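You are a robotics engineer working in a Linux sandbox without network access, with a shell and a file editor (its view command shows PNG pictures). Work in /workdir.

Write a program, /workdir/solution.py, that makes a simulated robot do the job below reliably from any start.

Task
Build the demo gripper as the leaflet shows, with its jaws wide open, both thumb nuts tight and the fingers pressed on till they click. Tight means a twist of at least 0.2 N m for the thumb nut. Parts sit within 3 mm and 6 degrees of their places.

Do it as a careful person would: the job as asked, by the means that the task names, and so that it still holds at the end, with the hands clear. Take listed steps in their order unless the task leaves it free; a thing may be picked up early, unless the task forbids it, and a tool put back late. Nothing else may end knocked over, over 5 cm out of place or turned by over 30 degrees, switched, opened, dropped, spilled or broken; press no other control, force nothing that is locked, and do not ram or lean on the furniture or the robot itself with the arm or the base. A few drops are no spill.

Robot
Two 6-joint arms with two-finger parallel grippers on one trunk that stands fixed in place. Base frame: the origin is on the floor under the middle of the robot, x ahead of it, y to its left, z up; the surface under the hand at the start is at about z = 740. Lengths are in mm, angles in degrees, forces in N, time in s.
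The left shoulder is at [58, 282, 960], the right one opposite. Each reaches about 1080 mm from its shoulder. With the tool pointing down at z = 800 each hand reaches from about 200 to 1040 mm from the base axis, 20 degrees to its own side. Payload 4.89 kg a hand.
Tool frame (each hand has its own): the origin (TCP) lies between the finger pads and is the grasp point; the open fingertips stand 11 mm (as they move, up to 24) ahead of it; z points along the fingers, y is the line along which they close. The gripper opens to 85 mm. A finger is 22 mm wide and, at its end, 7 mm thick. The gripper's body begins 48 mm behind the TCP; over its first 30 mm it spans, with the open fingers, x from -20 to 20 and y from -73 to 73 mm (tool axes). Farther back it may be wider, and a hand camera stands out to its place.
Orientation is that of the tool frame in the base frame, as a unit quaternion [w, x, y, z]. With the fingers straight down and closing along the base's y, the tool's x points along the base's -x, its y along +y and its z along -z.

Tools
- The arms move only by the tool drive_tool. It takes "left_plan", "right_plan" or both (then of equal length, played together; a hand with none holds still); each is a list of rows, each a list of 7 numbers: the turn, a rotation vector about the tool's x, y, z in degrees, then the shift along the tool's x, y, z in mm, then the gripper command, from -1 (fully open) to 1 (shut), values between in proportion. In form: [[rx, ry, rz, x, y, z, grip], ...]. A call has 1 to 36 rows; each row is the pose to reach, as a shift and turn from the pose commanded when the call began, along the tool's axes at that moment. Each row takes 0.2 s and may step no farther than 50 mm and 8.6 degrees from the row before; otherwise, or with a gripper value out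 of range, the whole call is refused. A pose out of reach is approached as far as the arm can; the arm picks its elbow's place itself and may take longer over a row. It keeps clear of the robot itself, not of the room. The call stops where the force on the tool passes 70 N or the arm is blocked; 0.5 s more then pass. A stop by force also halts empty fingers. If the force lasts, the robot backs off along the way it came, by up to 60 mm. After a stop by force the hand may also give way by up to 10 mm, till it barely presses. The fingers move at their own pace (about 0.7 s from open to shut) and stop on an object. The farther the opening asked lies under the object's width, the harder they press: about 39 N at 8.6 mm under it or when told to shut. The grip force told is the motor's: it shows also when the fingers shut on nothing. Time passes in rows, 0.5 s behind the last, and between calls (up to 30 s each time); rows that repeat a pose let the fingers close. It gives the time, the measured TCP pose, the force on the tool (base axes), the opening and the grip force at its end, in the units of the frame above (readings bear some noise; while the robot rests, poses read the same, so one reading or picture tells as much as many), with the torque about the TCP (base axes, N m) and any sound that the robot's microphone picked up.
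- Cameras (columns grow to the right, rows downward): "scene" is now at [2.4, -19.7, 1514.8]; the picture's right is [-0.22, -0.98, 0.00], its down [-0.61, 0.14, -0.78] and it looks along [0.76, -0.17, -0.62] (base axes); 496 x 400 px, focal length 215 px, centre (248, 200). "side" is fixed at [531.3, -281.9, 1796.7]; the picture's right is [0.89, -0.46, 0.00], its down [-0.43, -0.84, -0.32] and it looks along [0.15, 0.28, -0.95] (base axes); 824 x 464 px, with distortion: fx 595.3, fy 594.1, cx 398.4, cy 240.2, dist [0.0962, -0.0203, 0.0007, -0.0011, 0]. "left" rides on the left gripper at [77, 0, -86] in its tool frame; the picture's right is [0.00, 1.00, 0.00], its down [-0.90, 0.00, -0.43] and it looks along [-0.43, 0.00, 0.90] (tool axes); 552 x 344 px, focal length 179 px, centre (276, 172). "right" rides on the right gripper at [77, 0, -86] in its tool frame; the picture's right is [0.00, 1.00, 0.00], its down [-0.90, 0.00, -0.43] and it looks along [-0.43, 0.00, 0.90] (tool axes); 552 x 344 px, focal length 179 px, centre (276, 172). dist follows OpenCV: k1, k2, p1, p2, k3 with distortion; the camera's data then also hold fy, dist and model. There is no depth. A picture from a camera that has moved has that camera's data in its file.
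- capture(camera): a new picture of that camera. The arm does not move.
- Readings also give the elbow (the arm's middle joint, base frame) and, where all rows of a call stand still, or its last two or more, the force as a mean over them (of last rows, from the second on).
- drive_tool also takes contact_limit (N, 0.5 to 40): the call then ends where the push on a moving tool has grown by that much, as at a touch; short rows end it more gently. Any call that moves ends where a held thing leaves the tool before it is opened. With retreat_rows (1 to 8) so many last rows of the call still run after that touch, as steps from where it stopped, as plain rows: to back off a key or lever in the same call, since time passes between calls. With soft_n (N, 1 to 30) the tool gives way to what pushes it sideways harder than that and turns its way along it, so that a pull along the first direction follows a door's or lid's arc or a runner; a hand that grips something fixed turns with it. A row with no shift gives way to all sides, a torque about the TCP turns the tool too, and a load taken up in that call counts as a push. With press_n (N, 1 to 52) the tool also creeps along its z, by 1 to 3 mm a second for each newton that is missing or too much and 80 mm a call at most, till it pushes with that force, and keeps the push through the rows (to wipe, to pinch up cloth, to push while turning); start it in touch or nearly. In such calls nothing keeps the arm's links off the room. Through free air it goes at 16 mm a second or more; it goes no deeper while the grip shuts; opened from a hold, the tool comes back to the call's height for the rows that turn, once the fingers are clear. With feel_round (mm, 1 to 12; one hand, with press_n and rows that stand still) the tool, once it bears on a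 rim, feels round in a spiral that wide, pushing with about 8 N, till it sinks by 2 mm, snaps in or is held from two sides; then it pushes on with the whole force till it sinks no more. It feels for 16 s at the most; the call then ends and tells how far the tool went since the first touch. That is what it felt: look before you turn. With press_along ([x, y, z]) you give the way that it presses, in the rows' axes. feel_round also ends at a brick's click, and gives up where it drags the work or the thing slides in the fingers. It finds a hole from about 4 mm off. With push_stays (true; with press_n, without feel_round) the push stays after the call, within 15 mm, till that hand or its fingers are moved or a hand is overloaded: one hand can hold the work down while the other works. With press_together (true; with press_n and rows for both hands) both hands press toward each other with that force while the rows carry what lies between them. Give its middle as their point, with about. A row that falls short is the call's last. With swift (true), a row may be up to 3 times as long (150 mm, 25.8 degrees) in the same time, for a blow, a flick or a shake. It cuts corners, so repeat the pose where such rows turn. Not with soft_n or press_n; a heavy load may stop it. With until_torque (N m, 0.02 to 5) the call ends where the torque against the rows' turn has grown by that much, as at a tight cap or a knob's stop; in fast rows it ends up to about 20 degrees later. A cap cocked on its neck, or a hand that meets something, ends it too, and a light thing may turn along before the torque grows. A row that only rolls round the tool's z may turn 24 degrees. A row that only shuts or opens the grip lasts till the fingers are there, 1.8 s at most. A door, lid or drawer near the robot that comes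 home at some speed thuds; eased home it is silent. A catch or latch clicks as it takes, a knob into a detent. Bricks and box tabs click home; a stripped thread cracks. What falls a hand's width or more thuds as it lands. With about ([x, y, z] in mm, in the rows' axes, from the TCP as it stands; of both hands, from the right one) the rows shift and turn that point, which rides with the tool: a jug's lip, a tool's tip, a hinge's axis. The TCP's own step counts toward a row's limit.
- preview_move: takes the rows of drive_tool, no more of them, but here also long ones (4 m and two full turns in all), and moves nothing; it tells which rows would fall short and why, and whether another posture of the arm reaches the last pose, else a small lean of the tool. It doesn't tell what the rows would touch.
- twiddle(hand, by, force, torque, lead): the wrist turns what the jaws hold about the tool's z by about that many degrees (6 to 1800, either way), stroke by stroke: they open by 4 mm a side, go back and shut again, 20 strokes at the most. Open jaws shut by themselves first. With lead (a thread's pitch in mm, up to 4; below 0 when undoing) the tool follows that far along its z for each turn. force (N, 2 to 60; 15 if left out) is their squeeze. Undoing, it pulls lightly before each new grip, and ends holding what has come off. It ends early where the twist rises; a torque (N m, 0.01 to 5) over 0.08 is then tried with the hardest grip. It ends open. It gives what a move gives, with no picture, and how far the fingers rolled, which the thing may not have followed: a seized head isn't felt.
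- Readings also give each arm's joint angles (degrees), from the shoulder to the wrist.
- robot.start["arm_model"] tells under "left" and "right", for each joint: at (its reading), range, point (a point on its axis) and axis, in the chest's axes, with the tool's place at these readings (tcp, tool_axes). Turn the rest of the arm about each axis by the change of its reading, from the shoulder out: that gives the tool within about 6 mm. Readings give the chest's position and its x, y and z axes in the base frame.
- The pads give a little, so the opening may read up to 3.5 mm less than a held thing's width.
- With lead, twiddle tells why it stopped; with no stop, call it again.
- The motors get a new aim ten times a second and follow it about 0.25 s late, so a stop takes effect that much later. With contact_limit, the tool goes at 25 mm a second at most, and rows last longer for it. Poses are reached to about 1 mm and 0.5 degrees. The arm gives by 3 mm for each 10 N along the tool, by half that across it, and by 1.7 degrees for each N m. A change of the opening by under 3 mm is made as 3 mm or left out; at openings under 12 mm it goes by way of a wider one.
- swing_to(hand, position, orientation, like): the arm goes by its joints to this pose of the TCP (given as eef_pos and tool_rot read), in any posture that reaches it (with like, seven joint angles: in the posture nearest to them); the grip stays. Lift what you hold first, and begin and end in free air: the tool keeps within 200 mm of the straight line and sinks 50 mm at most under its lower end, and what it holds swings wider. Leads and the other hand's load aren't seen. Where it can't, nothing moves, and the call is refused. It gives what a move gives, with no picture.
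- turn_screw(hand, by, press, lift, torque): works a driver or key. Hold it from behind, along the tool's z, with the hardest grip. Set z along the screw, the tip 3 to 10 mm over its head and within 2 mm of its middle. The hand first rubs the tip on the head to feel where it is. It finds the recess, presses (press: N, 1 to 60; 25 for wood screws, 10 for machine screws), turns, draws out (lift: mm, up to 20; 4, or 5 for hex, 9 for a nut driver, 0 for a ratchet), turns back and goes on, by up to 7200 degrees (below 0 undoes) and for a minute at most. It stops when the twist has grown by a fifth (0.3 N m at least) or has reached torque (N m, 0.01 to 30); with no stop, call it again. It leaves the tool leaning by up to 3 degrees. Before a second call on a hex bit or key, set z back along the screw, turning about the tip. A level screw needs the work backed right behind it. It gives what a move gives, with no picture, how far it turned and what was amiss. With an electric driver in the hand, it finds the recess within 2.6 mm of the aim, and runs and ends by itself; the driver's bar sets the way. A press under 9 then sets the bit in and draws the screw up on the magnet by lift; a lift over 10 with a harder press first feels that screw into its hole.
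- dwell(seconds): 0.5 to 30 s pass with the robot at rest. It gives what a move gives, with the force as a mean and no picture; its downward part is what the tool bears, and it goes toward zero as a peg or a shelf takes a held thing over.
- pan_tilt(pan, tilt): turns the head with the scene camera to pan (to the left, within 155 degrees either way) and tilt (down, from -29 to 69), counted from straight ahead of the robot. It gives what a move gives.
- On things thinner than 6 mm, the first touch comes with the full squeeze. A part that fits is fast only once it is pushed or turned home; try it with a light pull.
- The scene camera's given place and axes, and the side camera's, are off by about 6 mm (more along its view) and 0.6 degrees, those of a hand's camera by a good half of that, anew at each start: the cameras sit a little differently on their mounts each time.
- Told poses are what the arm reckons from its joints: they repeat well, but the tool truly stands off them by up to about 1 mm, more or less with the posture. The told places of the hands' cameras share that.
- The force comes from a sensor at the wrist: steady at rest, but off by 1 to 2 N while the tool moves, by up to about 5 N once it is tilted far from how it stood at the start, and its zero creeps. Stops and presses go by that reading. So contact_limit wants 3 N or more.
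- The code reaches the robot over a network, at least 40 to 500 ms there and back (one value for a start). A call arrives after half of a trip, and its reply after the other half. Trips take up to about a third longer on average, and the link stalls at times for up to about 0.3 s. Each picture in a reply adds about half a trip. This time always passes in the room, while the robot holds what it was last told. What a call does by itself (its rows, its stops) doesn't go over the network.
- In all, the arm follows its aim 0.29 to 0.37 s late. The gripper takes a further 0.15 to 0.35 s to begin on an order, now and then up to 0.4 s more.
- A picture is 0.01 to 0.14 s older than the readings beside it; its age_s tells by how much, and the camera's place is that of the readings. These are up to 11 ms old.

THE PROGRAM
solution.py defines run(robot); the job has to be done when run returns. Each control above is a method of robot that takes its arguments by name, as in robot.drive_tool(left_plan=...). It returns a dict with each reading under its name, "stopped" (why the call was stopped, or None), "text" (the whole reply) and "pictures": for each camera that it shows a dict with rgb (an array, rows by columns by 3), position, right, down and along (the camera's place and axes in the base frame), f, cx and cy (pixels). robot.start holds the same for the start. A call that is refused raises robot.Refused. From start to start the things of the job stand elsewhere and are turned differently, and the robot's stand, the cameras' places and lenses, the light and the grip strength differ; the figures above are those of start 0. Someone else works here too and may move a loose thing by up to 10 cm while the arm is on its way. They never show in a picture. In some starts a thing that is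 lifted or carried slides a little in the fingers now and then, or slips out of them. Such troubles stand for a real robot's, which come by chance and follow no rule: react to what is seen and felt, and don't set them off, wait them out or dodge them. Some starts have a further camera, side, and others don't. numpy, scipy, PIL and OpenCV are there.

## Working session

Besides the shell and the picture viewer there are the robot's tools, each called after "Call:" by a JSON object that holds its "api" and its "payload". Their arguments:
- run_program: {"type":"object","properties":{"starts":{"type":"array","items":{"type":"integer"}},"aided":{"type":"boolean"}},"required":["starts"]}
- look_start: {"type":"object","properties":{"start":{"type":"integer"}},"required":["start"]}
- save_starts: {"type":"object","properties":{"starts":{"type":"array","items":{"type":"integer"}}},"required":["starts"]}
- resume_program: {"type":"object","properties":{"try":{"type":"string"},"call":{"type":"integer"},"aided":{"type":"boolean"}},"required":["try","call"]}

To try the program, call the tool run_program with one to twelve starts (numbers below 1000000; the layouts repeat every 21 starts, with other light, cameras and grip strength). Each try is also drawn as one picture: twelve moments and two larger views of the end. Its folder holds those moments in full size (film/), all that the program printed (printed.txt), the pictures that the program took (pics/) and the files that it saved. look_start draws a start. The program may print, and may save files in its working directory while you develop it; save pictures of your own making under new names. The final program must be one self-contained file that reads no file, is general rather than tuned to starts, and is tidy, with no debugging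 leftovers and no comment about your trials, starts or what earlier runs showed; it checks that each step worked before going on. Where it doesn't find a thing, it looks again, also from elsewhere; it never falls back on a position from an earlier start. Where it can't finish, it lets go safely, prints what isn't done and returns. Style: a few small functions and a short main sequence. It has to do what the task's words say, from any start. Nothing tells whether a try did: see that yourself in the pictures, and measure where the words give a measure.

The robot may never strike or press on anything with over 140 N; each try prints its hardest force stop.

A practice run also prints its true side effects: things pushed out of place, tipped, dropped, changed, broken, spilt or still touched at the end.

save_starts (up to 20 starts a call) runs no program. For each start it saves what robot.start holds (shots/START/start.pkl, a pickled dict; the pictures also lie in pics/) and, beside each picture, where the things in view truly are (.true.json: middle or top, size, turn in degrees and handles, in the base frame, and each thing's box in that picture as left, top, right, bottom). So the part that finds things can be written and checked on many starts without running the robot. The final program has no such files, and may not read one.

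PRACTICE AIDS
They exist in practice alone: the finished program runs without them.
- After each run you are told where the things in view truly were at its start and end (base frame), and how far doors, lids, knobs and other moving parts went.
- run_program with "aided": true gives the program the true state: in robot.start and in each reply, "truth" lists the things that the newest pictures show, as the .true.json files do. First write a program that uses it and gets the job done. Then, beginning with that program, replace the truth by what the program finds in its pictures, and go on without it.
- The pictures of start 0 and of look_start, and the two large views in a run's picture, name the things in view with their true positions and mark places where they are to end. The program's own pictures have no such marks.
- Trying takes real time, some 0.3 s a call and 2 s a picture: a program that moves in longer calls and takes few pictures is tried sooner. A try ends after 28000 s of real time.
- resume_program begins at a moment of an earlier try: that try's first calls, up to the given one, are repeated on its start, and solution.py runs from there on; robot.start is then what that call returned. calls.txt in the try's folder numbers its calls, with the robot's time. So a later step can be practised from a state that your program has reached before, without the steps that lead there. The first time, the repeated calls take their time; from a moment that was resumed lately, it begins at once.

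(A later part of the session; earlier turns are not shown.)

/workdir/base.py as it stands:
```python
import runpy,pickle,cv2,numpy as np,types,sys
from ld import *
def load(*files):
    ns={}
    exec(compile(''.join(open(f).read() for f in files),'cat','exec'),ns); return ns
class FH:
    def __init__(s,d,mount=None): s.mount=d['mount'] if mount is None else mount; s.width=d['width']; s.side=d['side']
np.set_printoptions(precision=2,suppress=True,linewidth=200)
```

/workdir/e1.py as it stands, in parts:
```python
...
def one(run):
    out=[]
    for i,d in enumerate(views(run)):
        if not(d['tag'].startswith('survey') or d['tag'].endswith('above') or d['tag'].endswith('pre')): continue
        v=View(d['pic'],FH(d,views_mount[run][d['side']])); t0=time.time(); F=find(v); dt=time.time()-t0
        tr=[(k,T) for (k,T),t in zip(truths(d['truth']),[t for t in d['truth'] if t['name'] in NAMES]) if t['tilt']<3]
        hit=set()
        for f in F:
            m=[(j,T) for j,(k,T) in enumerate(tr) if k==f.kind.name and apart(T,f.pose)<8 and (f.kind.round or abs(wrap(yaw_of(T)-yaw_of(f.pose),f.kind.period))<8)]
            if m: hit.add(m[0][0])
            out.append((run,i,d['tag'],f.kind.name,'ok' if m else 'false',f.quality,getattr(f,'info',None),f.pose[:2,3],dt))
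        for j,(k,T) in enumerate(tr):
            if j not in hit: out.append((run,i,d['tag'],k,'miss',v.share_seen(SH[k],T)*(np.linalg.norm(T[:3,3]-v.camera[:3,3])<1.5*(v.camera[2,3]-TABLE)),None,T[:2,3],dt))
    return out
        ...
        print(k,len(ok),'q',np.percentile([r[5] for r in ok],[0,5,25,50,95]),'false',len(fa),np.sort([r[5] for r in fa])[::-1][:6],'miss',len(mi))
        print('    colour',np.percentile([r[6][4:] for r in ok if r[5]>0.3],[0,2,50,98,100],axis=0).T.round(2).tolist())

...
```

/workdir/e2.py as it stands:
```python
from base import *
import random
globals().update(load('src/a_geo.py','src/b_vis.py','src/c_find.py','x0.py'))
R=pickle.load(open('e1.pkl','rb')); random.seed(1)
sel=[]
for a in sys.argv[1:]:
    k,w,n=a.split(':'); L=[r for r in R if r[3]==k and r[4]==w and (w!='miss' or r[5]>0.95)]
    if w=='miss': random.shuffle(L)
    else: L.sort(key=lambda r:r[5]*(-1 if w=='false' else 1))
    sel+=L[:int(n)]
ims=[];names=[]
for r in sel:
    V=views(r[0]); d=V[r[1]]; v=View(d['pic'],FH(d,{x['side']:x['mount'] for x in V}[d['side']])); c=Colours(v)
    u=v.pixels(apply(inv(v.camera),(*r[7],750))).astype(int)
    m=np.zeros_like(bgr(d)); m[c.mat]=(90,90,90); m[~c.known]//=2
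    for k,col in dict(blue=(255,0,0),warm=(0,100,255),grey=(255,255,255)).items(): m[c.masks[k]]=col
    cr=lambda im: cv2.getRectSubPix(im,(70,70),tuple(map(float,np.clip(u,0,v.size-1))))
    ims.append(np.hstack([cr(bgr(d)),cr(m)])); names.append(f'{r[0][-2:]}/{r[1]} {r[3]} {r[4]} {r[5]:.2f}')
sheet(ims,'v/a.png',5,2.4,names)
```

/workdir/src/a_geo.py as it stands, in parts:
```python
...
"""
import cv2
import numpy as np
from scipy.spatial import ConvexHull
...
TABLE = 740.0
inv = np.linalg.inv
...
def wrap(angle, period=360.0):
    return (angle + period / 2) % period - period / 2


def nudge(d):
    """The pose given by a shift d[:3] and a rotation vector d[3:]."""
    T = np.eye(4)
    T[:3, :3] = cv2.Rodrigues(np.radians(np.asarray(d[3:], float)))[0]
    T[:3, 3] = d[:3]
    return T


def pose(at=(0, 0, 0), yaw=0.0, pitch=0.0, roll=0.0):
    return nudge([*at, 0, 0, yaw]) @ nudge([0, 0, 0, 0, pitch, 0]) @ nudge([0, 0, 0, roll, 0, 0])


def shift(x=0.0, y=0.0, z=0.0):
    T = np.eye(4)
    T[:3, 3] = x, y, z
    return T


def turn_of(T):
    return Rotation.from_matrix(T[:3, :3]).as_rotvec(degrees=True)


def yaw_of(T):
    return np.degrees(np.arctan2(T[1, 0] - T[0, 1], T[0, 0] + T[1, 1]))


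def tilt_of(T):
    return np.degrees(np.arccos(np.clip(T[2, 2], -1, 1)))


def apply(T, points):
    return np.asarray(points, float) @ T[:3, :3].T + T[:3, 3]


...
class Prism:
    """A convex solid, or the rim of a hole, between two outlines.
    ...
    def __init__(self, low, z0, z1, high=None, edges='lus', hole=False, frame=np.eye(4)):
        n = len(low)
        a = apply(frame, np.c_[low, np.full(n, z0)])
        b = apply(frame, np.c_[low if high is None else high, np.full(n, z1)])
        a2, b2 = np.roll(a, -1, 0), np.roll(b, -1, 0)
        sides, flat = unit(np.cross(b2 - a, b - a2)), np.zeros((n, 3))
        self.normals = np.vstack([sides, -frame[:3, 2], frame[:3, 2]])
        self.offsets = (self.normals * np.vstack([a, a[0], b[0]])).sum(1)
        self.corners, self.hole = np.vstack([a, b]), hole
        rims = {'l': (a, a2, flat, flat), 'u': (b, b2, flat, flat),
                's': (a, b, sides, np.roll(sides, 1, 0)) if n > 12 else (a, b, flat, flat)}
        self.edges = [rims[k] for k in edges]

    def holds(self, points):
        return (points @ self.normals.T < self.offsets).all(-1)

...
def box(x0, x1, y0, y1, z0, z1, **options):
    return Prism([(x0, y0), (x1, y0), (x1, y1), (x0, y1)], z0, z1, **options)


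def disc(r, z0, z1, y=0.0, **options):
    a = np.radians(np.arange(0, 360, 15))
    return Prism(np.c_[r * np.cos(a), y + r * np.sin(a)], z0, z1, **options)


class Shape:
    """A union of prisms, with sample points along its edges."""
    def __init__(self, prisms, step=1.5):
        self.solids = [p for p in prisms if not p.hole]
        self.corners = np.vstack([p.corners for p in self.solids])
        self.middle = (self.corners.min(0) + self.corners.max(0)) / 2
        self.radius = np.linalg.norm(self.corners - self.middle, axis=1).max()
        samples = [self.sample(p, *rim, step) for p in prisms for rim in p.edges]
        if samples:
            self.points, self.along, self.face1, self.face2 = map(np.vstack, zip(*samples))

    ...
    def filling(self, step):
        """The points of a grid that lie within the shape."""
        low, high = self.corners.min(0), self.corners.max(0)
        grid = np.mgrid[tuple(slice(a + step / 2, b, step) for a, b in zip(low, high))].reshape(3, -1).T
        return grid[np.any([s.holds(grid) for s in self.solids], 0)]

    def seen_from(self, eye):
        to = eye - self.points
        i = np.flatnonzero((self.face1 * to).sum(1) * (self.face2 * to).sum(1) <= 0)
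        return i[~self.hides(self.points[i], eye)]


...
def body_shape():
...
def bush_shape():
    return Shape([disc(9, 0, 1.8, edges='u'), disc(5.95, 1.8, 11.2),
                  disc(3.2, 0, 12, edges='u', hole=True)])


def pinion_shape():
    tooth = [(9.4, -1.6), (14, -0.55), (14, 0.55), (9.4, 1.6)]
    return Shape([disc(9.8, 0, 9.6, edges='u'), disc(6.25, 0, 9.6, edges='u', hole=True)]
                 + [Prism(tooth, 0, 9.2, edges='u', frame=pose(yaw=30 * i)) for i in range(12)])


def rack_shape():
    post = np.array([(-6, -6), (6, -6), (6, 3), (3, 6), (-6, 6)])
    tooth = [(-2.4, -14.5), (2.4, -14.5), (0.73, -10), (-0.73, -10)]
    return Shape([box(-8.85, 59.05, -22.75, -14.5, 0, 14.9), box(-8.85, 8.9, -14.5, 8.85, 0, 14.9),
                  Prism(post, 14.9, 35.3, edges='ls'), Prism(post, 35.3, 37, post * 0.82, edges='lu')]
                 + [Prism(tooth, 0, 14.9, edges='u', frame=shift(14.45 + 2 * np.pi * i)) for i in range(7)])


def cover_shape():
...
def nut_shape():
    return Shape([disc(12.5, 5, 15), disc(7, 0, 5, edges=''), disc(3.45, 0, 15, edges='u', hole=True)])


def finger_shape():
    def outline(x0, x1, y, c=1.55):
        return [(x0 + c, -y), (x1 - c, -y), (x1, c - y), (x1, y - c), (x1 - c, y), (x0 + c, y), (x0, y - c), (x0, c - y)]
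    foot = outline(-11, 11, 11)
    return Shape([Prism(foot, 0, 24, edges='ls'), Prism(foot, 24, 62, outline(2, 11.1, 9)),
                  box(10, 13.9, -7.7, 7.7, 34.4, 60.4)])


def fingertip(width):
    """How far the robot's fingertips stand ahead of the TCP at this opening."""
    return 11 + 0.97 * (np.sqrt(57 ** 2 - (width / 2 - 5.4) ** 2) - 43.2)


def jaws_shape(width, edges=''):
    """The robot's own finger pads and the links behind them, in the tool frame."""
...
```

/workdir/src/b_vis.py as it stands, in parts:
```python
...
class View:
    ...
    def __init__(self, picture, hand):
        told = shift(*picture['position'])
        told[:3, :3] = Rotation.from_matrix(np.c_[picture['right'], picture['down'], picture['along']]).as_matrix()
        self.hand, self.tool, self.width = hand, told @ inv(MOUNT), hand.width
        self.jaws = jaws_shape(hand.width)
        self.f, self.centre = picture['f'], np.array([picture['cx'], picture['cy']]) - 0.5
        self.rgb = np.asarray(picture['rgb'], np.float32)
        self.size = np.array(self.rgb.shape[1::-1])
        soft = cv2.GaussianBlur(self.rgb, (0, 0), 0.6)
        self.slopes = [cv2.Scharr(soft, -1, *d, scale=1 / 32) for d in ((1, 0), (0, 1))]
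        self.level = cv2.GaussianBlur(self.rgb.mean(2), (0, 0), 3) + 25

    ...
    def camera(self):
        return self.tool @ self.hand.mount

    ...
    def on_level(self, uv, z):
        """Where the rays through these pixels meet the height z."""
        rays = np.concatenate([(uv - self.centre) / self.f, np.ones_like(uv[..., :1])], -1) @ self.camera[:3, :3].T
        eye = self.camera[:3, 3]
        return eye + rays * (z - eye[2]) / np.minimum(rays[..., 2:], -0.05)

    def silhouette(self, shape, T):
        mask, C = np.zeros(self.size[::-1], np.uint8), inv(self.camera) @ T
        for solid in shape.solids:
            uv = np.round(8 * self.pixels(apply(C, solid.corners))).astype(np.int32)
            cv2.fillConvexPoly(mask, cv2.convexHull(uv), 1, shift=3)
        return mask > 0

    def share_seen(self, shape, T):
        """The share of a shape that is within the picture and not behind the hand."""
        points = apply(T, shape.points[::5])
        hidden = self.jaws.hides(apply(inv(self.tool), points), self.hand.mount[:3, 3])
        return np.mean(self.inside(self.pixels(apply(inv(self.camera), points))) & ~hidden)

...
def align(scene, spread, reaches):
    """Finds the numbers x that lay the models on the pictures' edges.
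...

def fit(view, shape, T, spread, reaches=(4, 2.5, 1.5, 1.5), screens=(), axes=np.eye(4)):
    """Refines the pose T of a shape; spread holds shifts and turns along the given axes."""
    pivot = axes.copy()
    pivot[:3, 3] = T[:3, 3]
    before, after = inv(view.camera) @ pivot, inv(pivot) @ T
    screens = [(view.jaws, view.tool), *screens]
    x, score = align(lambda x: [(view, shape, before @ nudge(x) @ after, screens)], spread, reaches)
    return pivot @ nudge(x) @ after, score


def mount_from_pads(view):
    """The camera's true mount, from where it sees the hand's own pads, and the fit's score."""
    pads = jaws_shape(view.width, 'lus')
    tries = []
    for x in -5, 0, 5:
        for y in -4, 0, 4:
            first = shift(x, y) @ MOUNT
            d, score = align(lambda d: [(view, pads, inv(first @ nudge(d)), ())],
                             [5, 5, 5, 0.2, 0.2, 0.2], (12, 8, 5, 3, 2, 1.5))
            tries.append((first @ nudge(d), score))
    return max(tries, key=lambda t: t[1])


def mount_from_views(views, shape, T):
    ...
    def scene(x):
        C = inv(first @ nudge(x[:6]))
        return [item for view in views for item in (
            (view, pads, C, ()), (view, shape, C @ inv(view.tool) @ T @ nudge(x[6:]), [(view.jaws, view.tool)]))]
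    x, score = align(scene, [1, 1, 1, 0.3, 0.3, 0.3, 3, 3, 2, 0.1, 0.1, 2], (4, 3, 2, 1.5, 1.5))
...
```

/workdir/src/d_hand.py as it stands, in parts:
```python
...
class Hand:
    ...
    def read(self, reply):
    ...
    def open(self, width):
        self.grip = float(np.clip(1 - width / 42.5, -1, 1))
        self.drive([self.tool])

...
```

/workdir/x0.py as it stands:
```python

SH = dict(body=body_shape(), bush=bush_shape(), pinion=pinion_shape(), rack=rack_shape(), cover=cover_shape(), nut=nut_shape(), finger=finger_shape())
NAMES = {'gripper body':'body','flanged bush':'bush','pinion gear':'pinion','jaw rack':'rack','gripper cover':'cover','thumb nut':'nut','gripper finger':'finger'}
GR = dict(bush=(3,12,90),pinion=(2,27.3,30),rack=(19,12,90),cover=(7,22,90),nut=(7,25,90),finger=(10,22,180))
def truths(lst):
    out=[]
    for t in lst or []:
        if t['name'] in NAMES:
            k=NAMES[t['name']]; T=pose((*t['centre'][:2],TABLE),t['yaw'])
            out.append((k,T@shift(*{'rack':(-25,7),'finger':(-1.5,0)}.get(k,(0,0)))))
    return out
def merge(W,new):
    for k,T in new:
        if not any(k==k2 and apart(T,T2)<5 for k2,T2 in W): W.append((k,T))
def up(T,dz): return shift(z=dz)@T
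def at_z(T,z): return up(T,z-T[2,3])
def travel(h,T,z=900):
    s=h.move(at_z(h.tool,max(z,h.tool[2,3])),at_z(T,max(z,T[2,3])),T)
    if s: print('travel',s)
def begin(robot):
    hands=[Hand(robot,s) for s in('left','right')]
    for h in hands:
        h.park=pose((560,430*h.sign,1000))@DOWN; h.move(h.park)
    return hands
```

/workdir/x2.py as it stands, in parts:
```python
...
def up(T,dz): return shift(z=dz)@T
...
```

View /workdir/v/a.png

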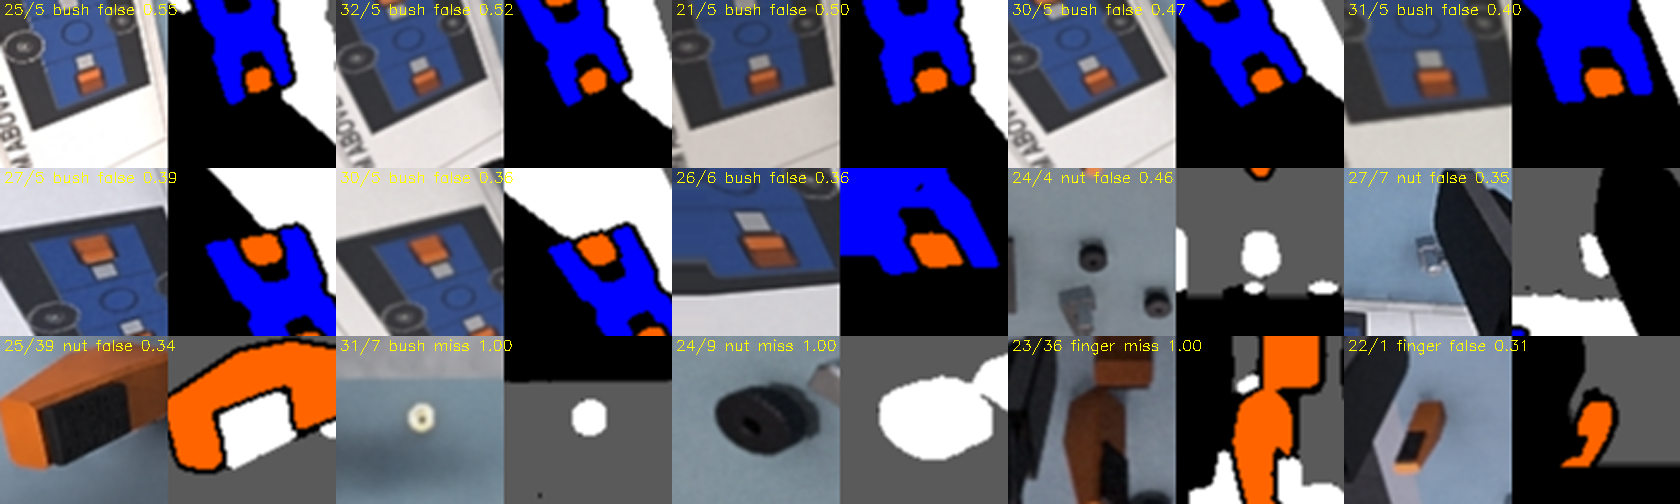

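```bash
cd /workdir && python - <<'EOF'
s=open('src/a_geo.py').read()
s=s.replace('import cv2\n','from functools import cached_property, lru_cache\n\nimport cv2\n',1)
s=s.replace('''def turn_of(T):''','''def up(T, by):
    return shift(z=by) @ T


def turn_of(T):''')
s=s.replace("return np.degrees(np.arctan2(T[1, 0] - T[0, 1], T[0, 0] + T[1, 1]))","return np.degrees(np.arctan2(T[..., 1, 0] - T[..., 0, 1], T[..., 0, 0] + T[..., 1, 1]))")
s=s.replace("np.clip(T[2, 2], -1, 1)","np.clip(T[..., 2, 2], -1, 1)")
s=s.replace("        n = len(low)\n","        self.recipe, self.frame, n = (low, z0, z1, high, edges, hole), frame, len(low)\n")
s=s.replace('''    def holds(self, points):''','''    def moved(self, T):
        return Prism(*self.recipe, T @ self.frame)

    def holds(self, points):''')
s=s.replace("np.arange(0, 360, 15))\n    return Prism(np.c_","np.arange(7.5, 360, 15))\n    return Prism(np.c_")
s=s.replace("        self.solids = [p for p in prisms if not p.hole]\n","        self.prisms, self.solids = prisms, [p for p in prisms if not p.hole]\n")
s=s.replace('''    def seen_from(self, eye):''','''    @cached_property
    def cloud(self):
        return np.vstack([self.points, self.corners, self.filling(5)])

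    def gap(self, T, points):
        """The least distance from the shape at T to any of these points; below zero, one is within it."""
        local = apply(inv(T), points)
        local = local[np.linalg.norm(local - self.middle, axis=1) < self.radius + 15]
        return min(np.min((local @ s.normals.T - s.offsets).max(1), initial=99) for s in self.solids)

    def lowest(self, T):
        return (self.corners @ T[2, :3]).min() + T[2, 3]

    def seen_from(self, eye):''')
s+='''

@lru_cache(None)
def hand_shape(width):
    """The jaws with all that stands behind them: the gripper's base, the wrist and the camera."""
    return Shape(jaws_shape(width).prisms + [box(-45, 45, -73, 73, -190, -80, edges=''),
                                             box(45, 100, -24, 24, -130, -78, edges='')])
'''
open('src/a_geo.py','w').write(s)

s=open('src/b_vis.py').read()
a=s.index("def fit(view"); b=s.index("def mount_from_pads")
s=s[:a]+'''def fit(views, shape, T, spread, reaches=(4, 2.5, 1.5, 1.5), screens=(), axes=np.eye(4)):
    """Refines the pose T of a shape; spread holds shifts and turns along the given axes."""
    pivot = axes.copy()
    pivot[:3, 3] = apply(T, shape.middle)
    after = inv(pivot) @ T
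    sights = [(view, inv(view.camera) @ pivot, [*view.screens, *screens]) for view in views]
    x, score = align(lambda x: [(view, shape, before @ nudge(x) @ after, hiders) for view, before, hiders in sights],
                     spread, reaches)
    return pivot @ nudge(x) @ after, score


'''+s[b:]
s=s.replace("        self.jaws = jaws_shape(hand.width)\n","        self.jaws = jaws_shape(hand.width)\n        self.screens = [(self.jaws, self.tool)]\n")
s=s.replace("T @ nudge(x[6:]), [(view.jaws, view.tool)]))]","T @ nudge(x[6:]), view.screens))]")
open('src/b_vis.py','w').write(s)
EOF
cat > src/c_find.py <<'EOF'


# ---------------------------------------------------------------- the kinds of parts

class Kind:
    """A kind of part: its model, colours and symmetry, and the ways to lie and to be held.

    A pinch is a point between the pads, the line along which they close, the width
    there, and how far the fingertips go past the point.
    """

    def __init__(self, name, shape, count, colours, period, pinches):
        self.name, self.shape, self.count, self.colours = name, shape, count, colours
        self.period, self.pinches, self.round = period, pinches, period < 90

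    def symmetries(self):
        return [pose(yaw=a) for a in range(0, 360, max(self.period, 15))]

    def lying(self, down):
        """The pose in which the part touches z = 0 with this direction of its own pointing down."""
        T = np.eye(4)
        T[:3, :3] = Rotation.align_vectors([(0, 0, -1)], [down])[0].as_matrix()
        return up(T, -self.shape.lowest(T))

    def turn_between(self, A, B):
        """By how much two poses differ in which side of the part is up."""
        if self.name == 'pinion':
            return abs(abs(wrap(tilt_of(A), 180)) - abs(wrap(tilt_of(B), 180)))
        return min(tilt_of(A @ S @ inv(B)) for S in self.symmetries())

    def turns_needed(self, T):
        """How many quarter turns it takes to stand the part upright."""
        return int((self.turn_between(T, np.eye(4)) + 60) // 90)

    @cached_property
    def rests(self):
        """The poses in which the part stays on a table, upright first."""
        hull, centre = ConvexHull(self.shape.corners).equations, self.shape.filling(1.5).mean(0)
        rests = [np.eye(4)]
        for face in hull:
            down, height = face[:3], -face[3] - face[:3] @ centre
            spread = centre + height * down + 0.1 * height * np.cross(down, np.vstack([np.eye(3), -np.eye(3)]))
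            if (spread @ hull[:, :3].T + hull[:, 3]).max() < 0.3:
                if all(self.turn_between(self.lying(down), rest) > 12 for rest in rests):
                    rests.append(self.lying(down))
        return rests

    @cached_property
    def grasps(self):
        """All tool poses, in the part's frame, that pinch it and nothing else of it; their widths and costs."""
        found = []
        for rank, (point, line, width, depth) in enumerate(self.pinches):
            frame = shift(*point) @ line
            for lean in np.arange(0, 360, 7.5):
                for less, side in [(a, b) for a in (0, 1.5, 3) for b in (0, 2, -2, 4, -4, 6, -6)]:
                    G = frame @ pose(pitch=lean) @ shift(side, 0, depth - less - fingertip(width))
                    if hand_shape(width + 1).gap(G, self.shape.cloud) > 0.4:
                        found += [(S @ G @ pose(yaw=flip), width, rank + 2 * less + abs(side))
                                  for S in self.symmetries() for flip in ((0,) if self.round else (0, 180))]
        return tuple(map(np.array, zip(*found)))


ALONG_X, ALONG_Y, ALONG_Z = pose(yaw=90), np.eye(4), pose(roll=90)
BODY = Kind('body', body_shape(), 1, 'any', 180, [((28, 0, 36), ALONG_Y, 58, 10)])
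BUSH = Kind('bush', bush_shape(), 1, 'warm grey', 1, [((0, 0, 7), ALONG_Y, 12, 4), ((0, 0, 9), ALONG_Y, 12, 3)])
PINION = Kind('pinion', pinion_shape(), 1, 'grey', 30, [((0, 0, 5), pose(yaw=15), 27.3, 3)])
RACK = Kind('rack', rack_shape(), 2, 'grey', 360, [
    ((0, 0, 25), ALONG_X, 12, 6), ((0, 0, 25), ALONG_Y, 12, 6),
    ((0, -2, 9), ALONG_X, 18, 4), ((0, -14, 7.5), ALONG_Z, 15, 4), ((25, -17, 7.5), ALONG_Z, 15, 4)])
COVER = Kind('cover', cover_shape(), 1, 'blue', 180, [((0, 0, 12.5), pose(yaw=a), 22, 5.5) for a in (0, 90, 45, 135)]
             + [((30, 0, 2.4), ALONG_Y, 58, 6)])
NUT = Kind('nut', nut_shape(), 2, 'grey', 1, [((0, 0, 10), ALONG_Y, 25, 3)])
FINGER = Kind('finger', finger_shape(), 2, 'warm', 360, [((0, 0, 16), ALONG_Y, 22, 6), ((0, 0, 14), ALONG_X, 22, 4)])
BLACK_PAD = Shape([box(11, 13.9, -7.7, 7.7, 34.4, 60.4)])
KINDS = BODY, BUSH, PINION, RACK, COVER, NUT, FINGER


class Thing:
    """A part as it was seen; quality tells how well its model met the picture (0 to 1)."""

    def __init__(self, kind, T, quality=1.0, shape=None):
        self.kind, self.shape, self.pose, self.quality = kind, shape or kind.shape, T, quality

    @property
    def middle(self):
        return apply(self.pose, self.shape.middle)

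    @property
    def cloud(self):
        return apply(self.pose, self.shape.cloud)

    def spread(self, shift_by, turn_by, tilt_by=0.0, rise_by=0.7):
        """The freedom to give it in a fit; a round part that stands has no turn to find."""
        plain = self.kind.period == 1 and tilt_of(self.pose) % 175 < 5
        return [shift_by, shift_by, rise_by, tilt_by, tilt_by, 0 if plain else turn_by]


# ---------------------------------------------------------------- finding the parts

def grow(mask, by):
    size = 2 * abs(by) + 1
    how = cv2.dilate if by > 0 else cv2.erode
    return how(mask.astype(np.uint8), cv2.getStructuringElement(cv2.MORPH_ELLIPSE, (size, size))) > 0


def patches(mask, least):
    """The connected patches of a mask that have at least so many pixels, largest first."""
    _, labels, stats, _ = cv2.connectedComponentsWithStats(mask.astype(np.uint8), connectivity=4)
    return [labels == i for i in np.argsort(-stats[:, 4]) if i and stats[i, 4] >= least]


def centre_of(mask):
    return np.argwhere(mask).mean(0)[::-1]


class Colours:
    """A picture sorted into bare mat, the parts' colours, and what cannot be told.

    Colours count relative to the mat's, which is the bluest plain colour on the table.
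    """

    def __init__(self, view):
        logs = np.log(cv2.GaussianBlur(view.rgb, (0, 0), 0.7) + 8)
        self.view, self.clear = view, ~grow(np.any([view.silhouette(*screen) for screen in view.screens], 0), 3)
        self.floor = view.on_level(np.dstack(np.indices(self.clear.shape)[::-1]), TABLE)[..., :2]
        smooth = self.clear & (np.sqrt((view.slopes[0] ** 2 + view.slopes[1] ** 2).mean(2)) < 0.035 * view.level)
        warm = logs[..., 0] - logs[..., 2]
        ahead = smooth & (abs(self.floor - (850, 0)) < (250, 600)).all(2) & (warm > -0.55)
        if ahead.sum() < 500:
            ahead = self.clear
        logs -= np.median(logs[ahead & (abs(warm - np.percentile(warm[ahead], 25, method='lower')) < 0.06)], 0)
        self.warm, self.red, self.light = logs[..., 0] - logs[..., 2], logs[..., 0] - logs[..., 1], logs.mean(2)
        self.taken = np.zeros_like(self.clear)
        self.mat = np.any([self.taken, *patches(smooth & (abs(self.warm) < 0.09) & (self.light > -1.1), 1200)], 0)
        field = np.zeros(self.clear.shape, np.uint8)
        if self.mat.any():
            cv2.fillConvexPoly(field, cv2.convexHull(cv2.findNonZero(self.mat.astype(np.uint8))), 1)
        self.known = grow(field, -2) & self.clear

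    def mask(self, colour):
        blue, warm = grow(grow(self.clear & (self.warm < -0.4), -1), 1), self.clear & (self.warm > 0.55)
        other = self.known & ~self.mat & ~self.taken
        if colour == 'grey':
            other &= ~grow(blue | warm, 2)
        return {'blue': blue, 'warm': warm}.get(colour, grow(grow(other, -2), 2)) & ~self.taken

    def take(self, thing):
        self.taken |= grow(self.view.silhouette(thing.shape, thing.pose), 3)

    def bare(self, thing):
        """The share of a thing's silhouette in which there is only mat."""
        mask = self.view.silhouette(thing.shape, thing.pose)
        return self.mat[mask].mean() if mask.any() else 0.0

    def blobs(self, colour):
        """The well seen patches of a colour that are not printed on the leaflet, and how freely they lie in view."""
        eye = self.view.camera[:3, 3]
        for blob in patches(self.mask(colour), 12):
            ring = grow(blob, 6) & ~grow(blob, 3)
            free = (self.clear if colour in ('blue', 'warm') else self.known)[ring].mean() if ring.any() else 0
            near = np.linalg.norm(self.view.on_level(centre_of(blob), TABLE) - eye) < 1.7 * (eye[2] - TABLE)
            if near and free > 0.4 and (grow(blob, 14) & self.mat).any():
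                yield blob, free

    def suit(self, thing, mask):
        """How well the colours within a thing's silhouette suit its kind (0 to 1)."""
        if thing.kind is FINGER:
            facing = apply(inv(thing.pose), self.view.camera[:3, 3])[0] > 11
            pad, inner = self.view.silhouette(BLACK_PAD, thing.pose) & facing, grow(mask, -1) & self.clear
            return np.mean(((self.warm > 0.55) != pad)[inner]) ** 2 if inner.any() else 0.0
        ring = grow(mask, 8) & self.mat
        light = np.percentile(self.light[mask], 75) - (np.median(self.light[ring]) if ring.any() else 0)
        warm = np.percentile(self.warm[mask], 75)
        likely = {BUSH: warm > 0.4 and self.red[mask].mean() < 0.42,
                  PINION: light > -0.1 and warm < 0.45, NUT: light < 0 and warm < 0.3}
        return 1.0 if likely.get(thing.kind, True) else 0.3

    def rate(self, thing, blob):
        """How well a thing fills a blob, has the right colours and is in view (0 to 1)."""
        mask = self.view.silhouette(thing.shape, thing.pose)
        if not mask.any():
            return 0.0
        fill = (1 - self.mat[mask].mean()) ** 2 * grow(mask, 2)[blob].mean() ** 0.5
        return fill * self.suit(thing, mask) * self.view.share_seen(thing.shape, thing.pose)


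def guesses(colours, blob, model, level=TABLE):
    """A few things, turned unlike each other, whose silhouettes cover the blob and little of the mat."""
    view, shape, centre, area = colours.view, model.shape, centre_of(blob), blob.sum()
    weight, found = cv2.GaussianBlur(blob.astype(np.float32) - colours.mat, (0, 0), 1.5), []
    period = model.kind.period if tilt_of(model.pose) % 179 < 1 else 360
    for yaw in np.arange(0, period, 7.5 if period < 90 else 12):
        T = pose((0, 0, level), yaw) @ model.pose
        middle = apply(T, shape.middle)
        T[:3, 3] += view.on_level(centre, middle[2]) - middle
        mask = view.silhouette(shape, T)
        if 0.15 < mask.sum() / area < 4:
            x, y, w, h = cv2.boundingRect(mask.astype(np.uint8))
            slack = 3 + max(w, h) // 3
            window = cv2.getRectSubPix(weight, (w + 2 * slack, h + 2 * slack), (x + (w - 1) / 2, y + (h - 1) / 2))
            sums = cv2.matchTemplate(window, mask[y:y + h, x:x + w].astype(np.float32), cv2.TM_CCORR)
            _, best, _, at = cv2.minMaxLoc(sums)
            T[:3, 3] += view.on_level(centre + at - slack, middle[2]) - view.on_level(centre, middle[2])
            found.append((best, yaw, T))
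        elif not found:
            break
    kept = {}
    for _, yaw, T in sorted(found, key=lambda f: -f[0]):
        if len(kept) < 5 and all(abs(wrap(yaw - other)) > period / 18 for other in kept):
            kept[yaw] = Thing(model.kind, T, 0, shape)
    return list(kept.values())


def find(colours, models):
    """The things in a picture that are like these models, which lie at the origin as the things may lie."""
    things = []
    for colour in 'any', 'blue', 'warm', 'grey':
        for blob, free in colours.blobs(colour):
            tries = [t for model in models if colour in model.kind.colours for t in guesses(colours, blob, model)]
            for thing in tries:
                thing.pose, score = fit([colours.view], thing.shape, thing.pose, thing.spread(4, 8))
                thing.quality = score * colours.rate(thing, blob) * free
            best = max(tries, key=lambda thing: thing.quality, default=None)
            if best and best.quality > 0.25:
                colours.take(best)
                things.append(best)
    return things
EOF
python - <<'EOF'
s=open('/workdir/e1.py').read()
s=s.replace("F=find(v)","F=find(Colours(v),[Thing(k,np.eye(4)) for k in KINDS])")
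s=s.replace("        print('    colour'","        if 0: print('    colour'")
open('/workdir/e1.py','w').write(s)
s=open('/workdir/e2.py').read()
s=s.replace("c.masks[k]","c.mask(k)")
open('/workdir/e2.py','w').write(s)
EOF
cd /workdir; OMP_NUM_THREADS=1 python e1.py | cut -c1-220
```

```text
body [(0, [0.0, 0.0, 1.0]), (163, [-0.29, 0.0, -0.96]), (96, [0.0, -0.99, -0.11]), (102, [0.98, 0.0, -0.22])]
bush [(0, [0.0, 0.0, 1.0]), (108, [-0.95, 0.0, -0.31]), (180, [-0.0, 0.0, -1.0])]
pinion [(0, [0.0, 0.0, 1.0]), (90, [0.87, 0.5, 0.0])]
rack [(0, [0.0, 0.0, 1.0]), (90, [0.0, 1.0, 0.0]), (90, [1.0, 0.0, 0.0]), (90, [-0.39, -0.92, 0.0]), (129, [0.0, 0.78, -0.63])]
cover [(0, [0.0, 0.0, 1.0]), (180, [-0.0, 0.0, -1.0])]
nut [(0, [0.0, 0.0, 1.0]), (90, [-1.0, 0.0, 0.0]), (180, [-0.0, 0.0, -1.0]), (43, [-0.68, 0.0, 0.74])]
finger [(0, [0.0, 0.0, 1.0]), (106, [0.68, 0.68, -0.27]), (109, [0.95, 0.0, -0.32]), (85, [-1.0, 0.0, 0.08]), (90, [0.0, 1.0, 0.0]), (90, [0.0, -1.0, 0.0])]
time 1.26730586024164
body 94 q [0.26 0.29 0.39 0.53 0.71] false 0 [] miss 0
bush 143 q [0.25 0.46 0.61 0.66 0.8 ] false 4 [0.32 0.31 0.3  0.3 ] miss 3
pinion 139 q [0.27 0.35 0.54 0.73 0.86] false 1 [0.29] miss 0
rack 271 q [0.27 0.37 0.56 0.65 0.79] false 1 [0.27] miss 1
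cover 99 q [0.3  0.38 0.61 0.73 0.89] false 3 [0.37 0.32 0.28] miss 0
nut 306 q [0.25 0.46 0.65 0.73 0.84] false 4 [0.46 0.34 0.32 0.26] miss 2
finger 203 q [0.25 0.32 0.45 0.54 0.75] false 1 [0.31] miss 1
010_start21 body 0.55 | bush 0.67 | pinion 0.73 | rack 0.72 0.60 | cover 0.85 | nut 0.79 0.69 | finger 0.60 0.41
010_start22 body 0.62 | bush 0.76 | pinion 0.77 | rack 0.72 0.69 | cover 0.84 | nut 0.81 0.77 | finger 0.60 0.48
010_start23 body 0.69 | bush 0.71 | pinion 0.40 | rack 0.74 0.62 | cover 0.70 | nut 0.78 0.77 | finger 0.58 0.57
010_start24 body 0.66 | bush 0.71 | pinion 0.68 | rack 0.78 0.77 | cover 0.91 | nut 0.82 0.82 | finger 0.66 0.45
010_start25 body 0.72 | bush 0.77 | pinion 0.78 | rack 0.72 0.62 | cover 0.87 | nut 0.78 0.75 | finger 0.65 0.62
010_start26 body 0.71 | bush 0.70 | pinion 0.87 | rack 0.75 0.69 | cover 0.84 | nut 0.85 0.84 | finger 0.68 0.52
010_start27 body 0.69 | bush 0.77 | pinion 0.87 | rack 0.78 0.70 | cover 0.79 | nut 0.89 0.85 (0.26) | finger 0.69 0.50
010_start28 body 0.63 | bush 0.73 | pinion 0.85 | rack 0.80 0.69 | cover 0.73 | nut 0.81 0.45 | finger 0.62 0.47
010_start29 body 0.72 | bush 0.64 | pinion 0.89 | rack 0.69 0.47 | cover 0.80 | nut 0.82 0.81 | finger 0.58 0.56
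010_start30 body 0.55 | bush 0.78 | pinion 0.80 | rack 0.75 0.65 | cover 0.87 | nut 0.80 0.79 | finger 0.48 0.45
010_start31 body 0.54 | bush 0.70 | pinion 0.48 | rack 0.79 0.76 | cover 0.82 | nut 0.79 0.69 | finger 0.65 0.55
010_start32 body 0.80 | bush 0.82 | pinion 0.80 | rack 0.66 0.65 | cover 0.85 | nut 0.85 0.83 | finger 0.77 0.72
body above [0.53 0.58 0.62 0.65 0.66 0.66]
bush above [0.52 0.56 0.62 0.64 0.66 0.67]
pinion above [0.52 0.54 0.67 0.68 0.69 0.75]
rack above [0.57 0.59 0.59 0.6  0.64 0.65]
cover above [0.77 0.78 0.79 0.79 0.82 0.82]
nut above [0.5  0.63 0.66 0.7  0.71 0.73]
finger above [0.38 0.39 0.43 0.45 0.46 0.46]
bush pre [0.56 0.62 0.65 0.67 0.67 0.68]
pinion pre [0.54 0.55 0.73 0.75 0.76 0.76]
rack pre [0.44 0.45 0.5  0.51 0.52 0.53]
cover pre [0.65 0.66 0.66 0.67 0.67 0.69]
nut pre [0.47 0.65 0.68 0.72 0.74 0.75]
finger pre [0.32 0.35 0.39 0.43 0.46 0.47]
```

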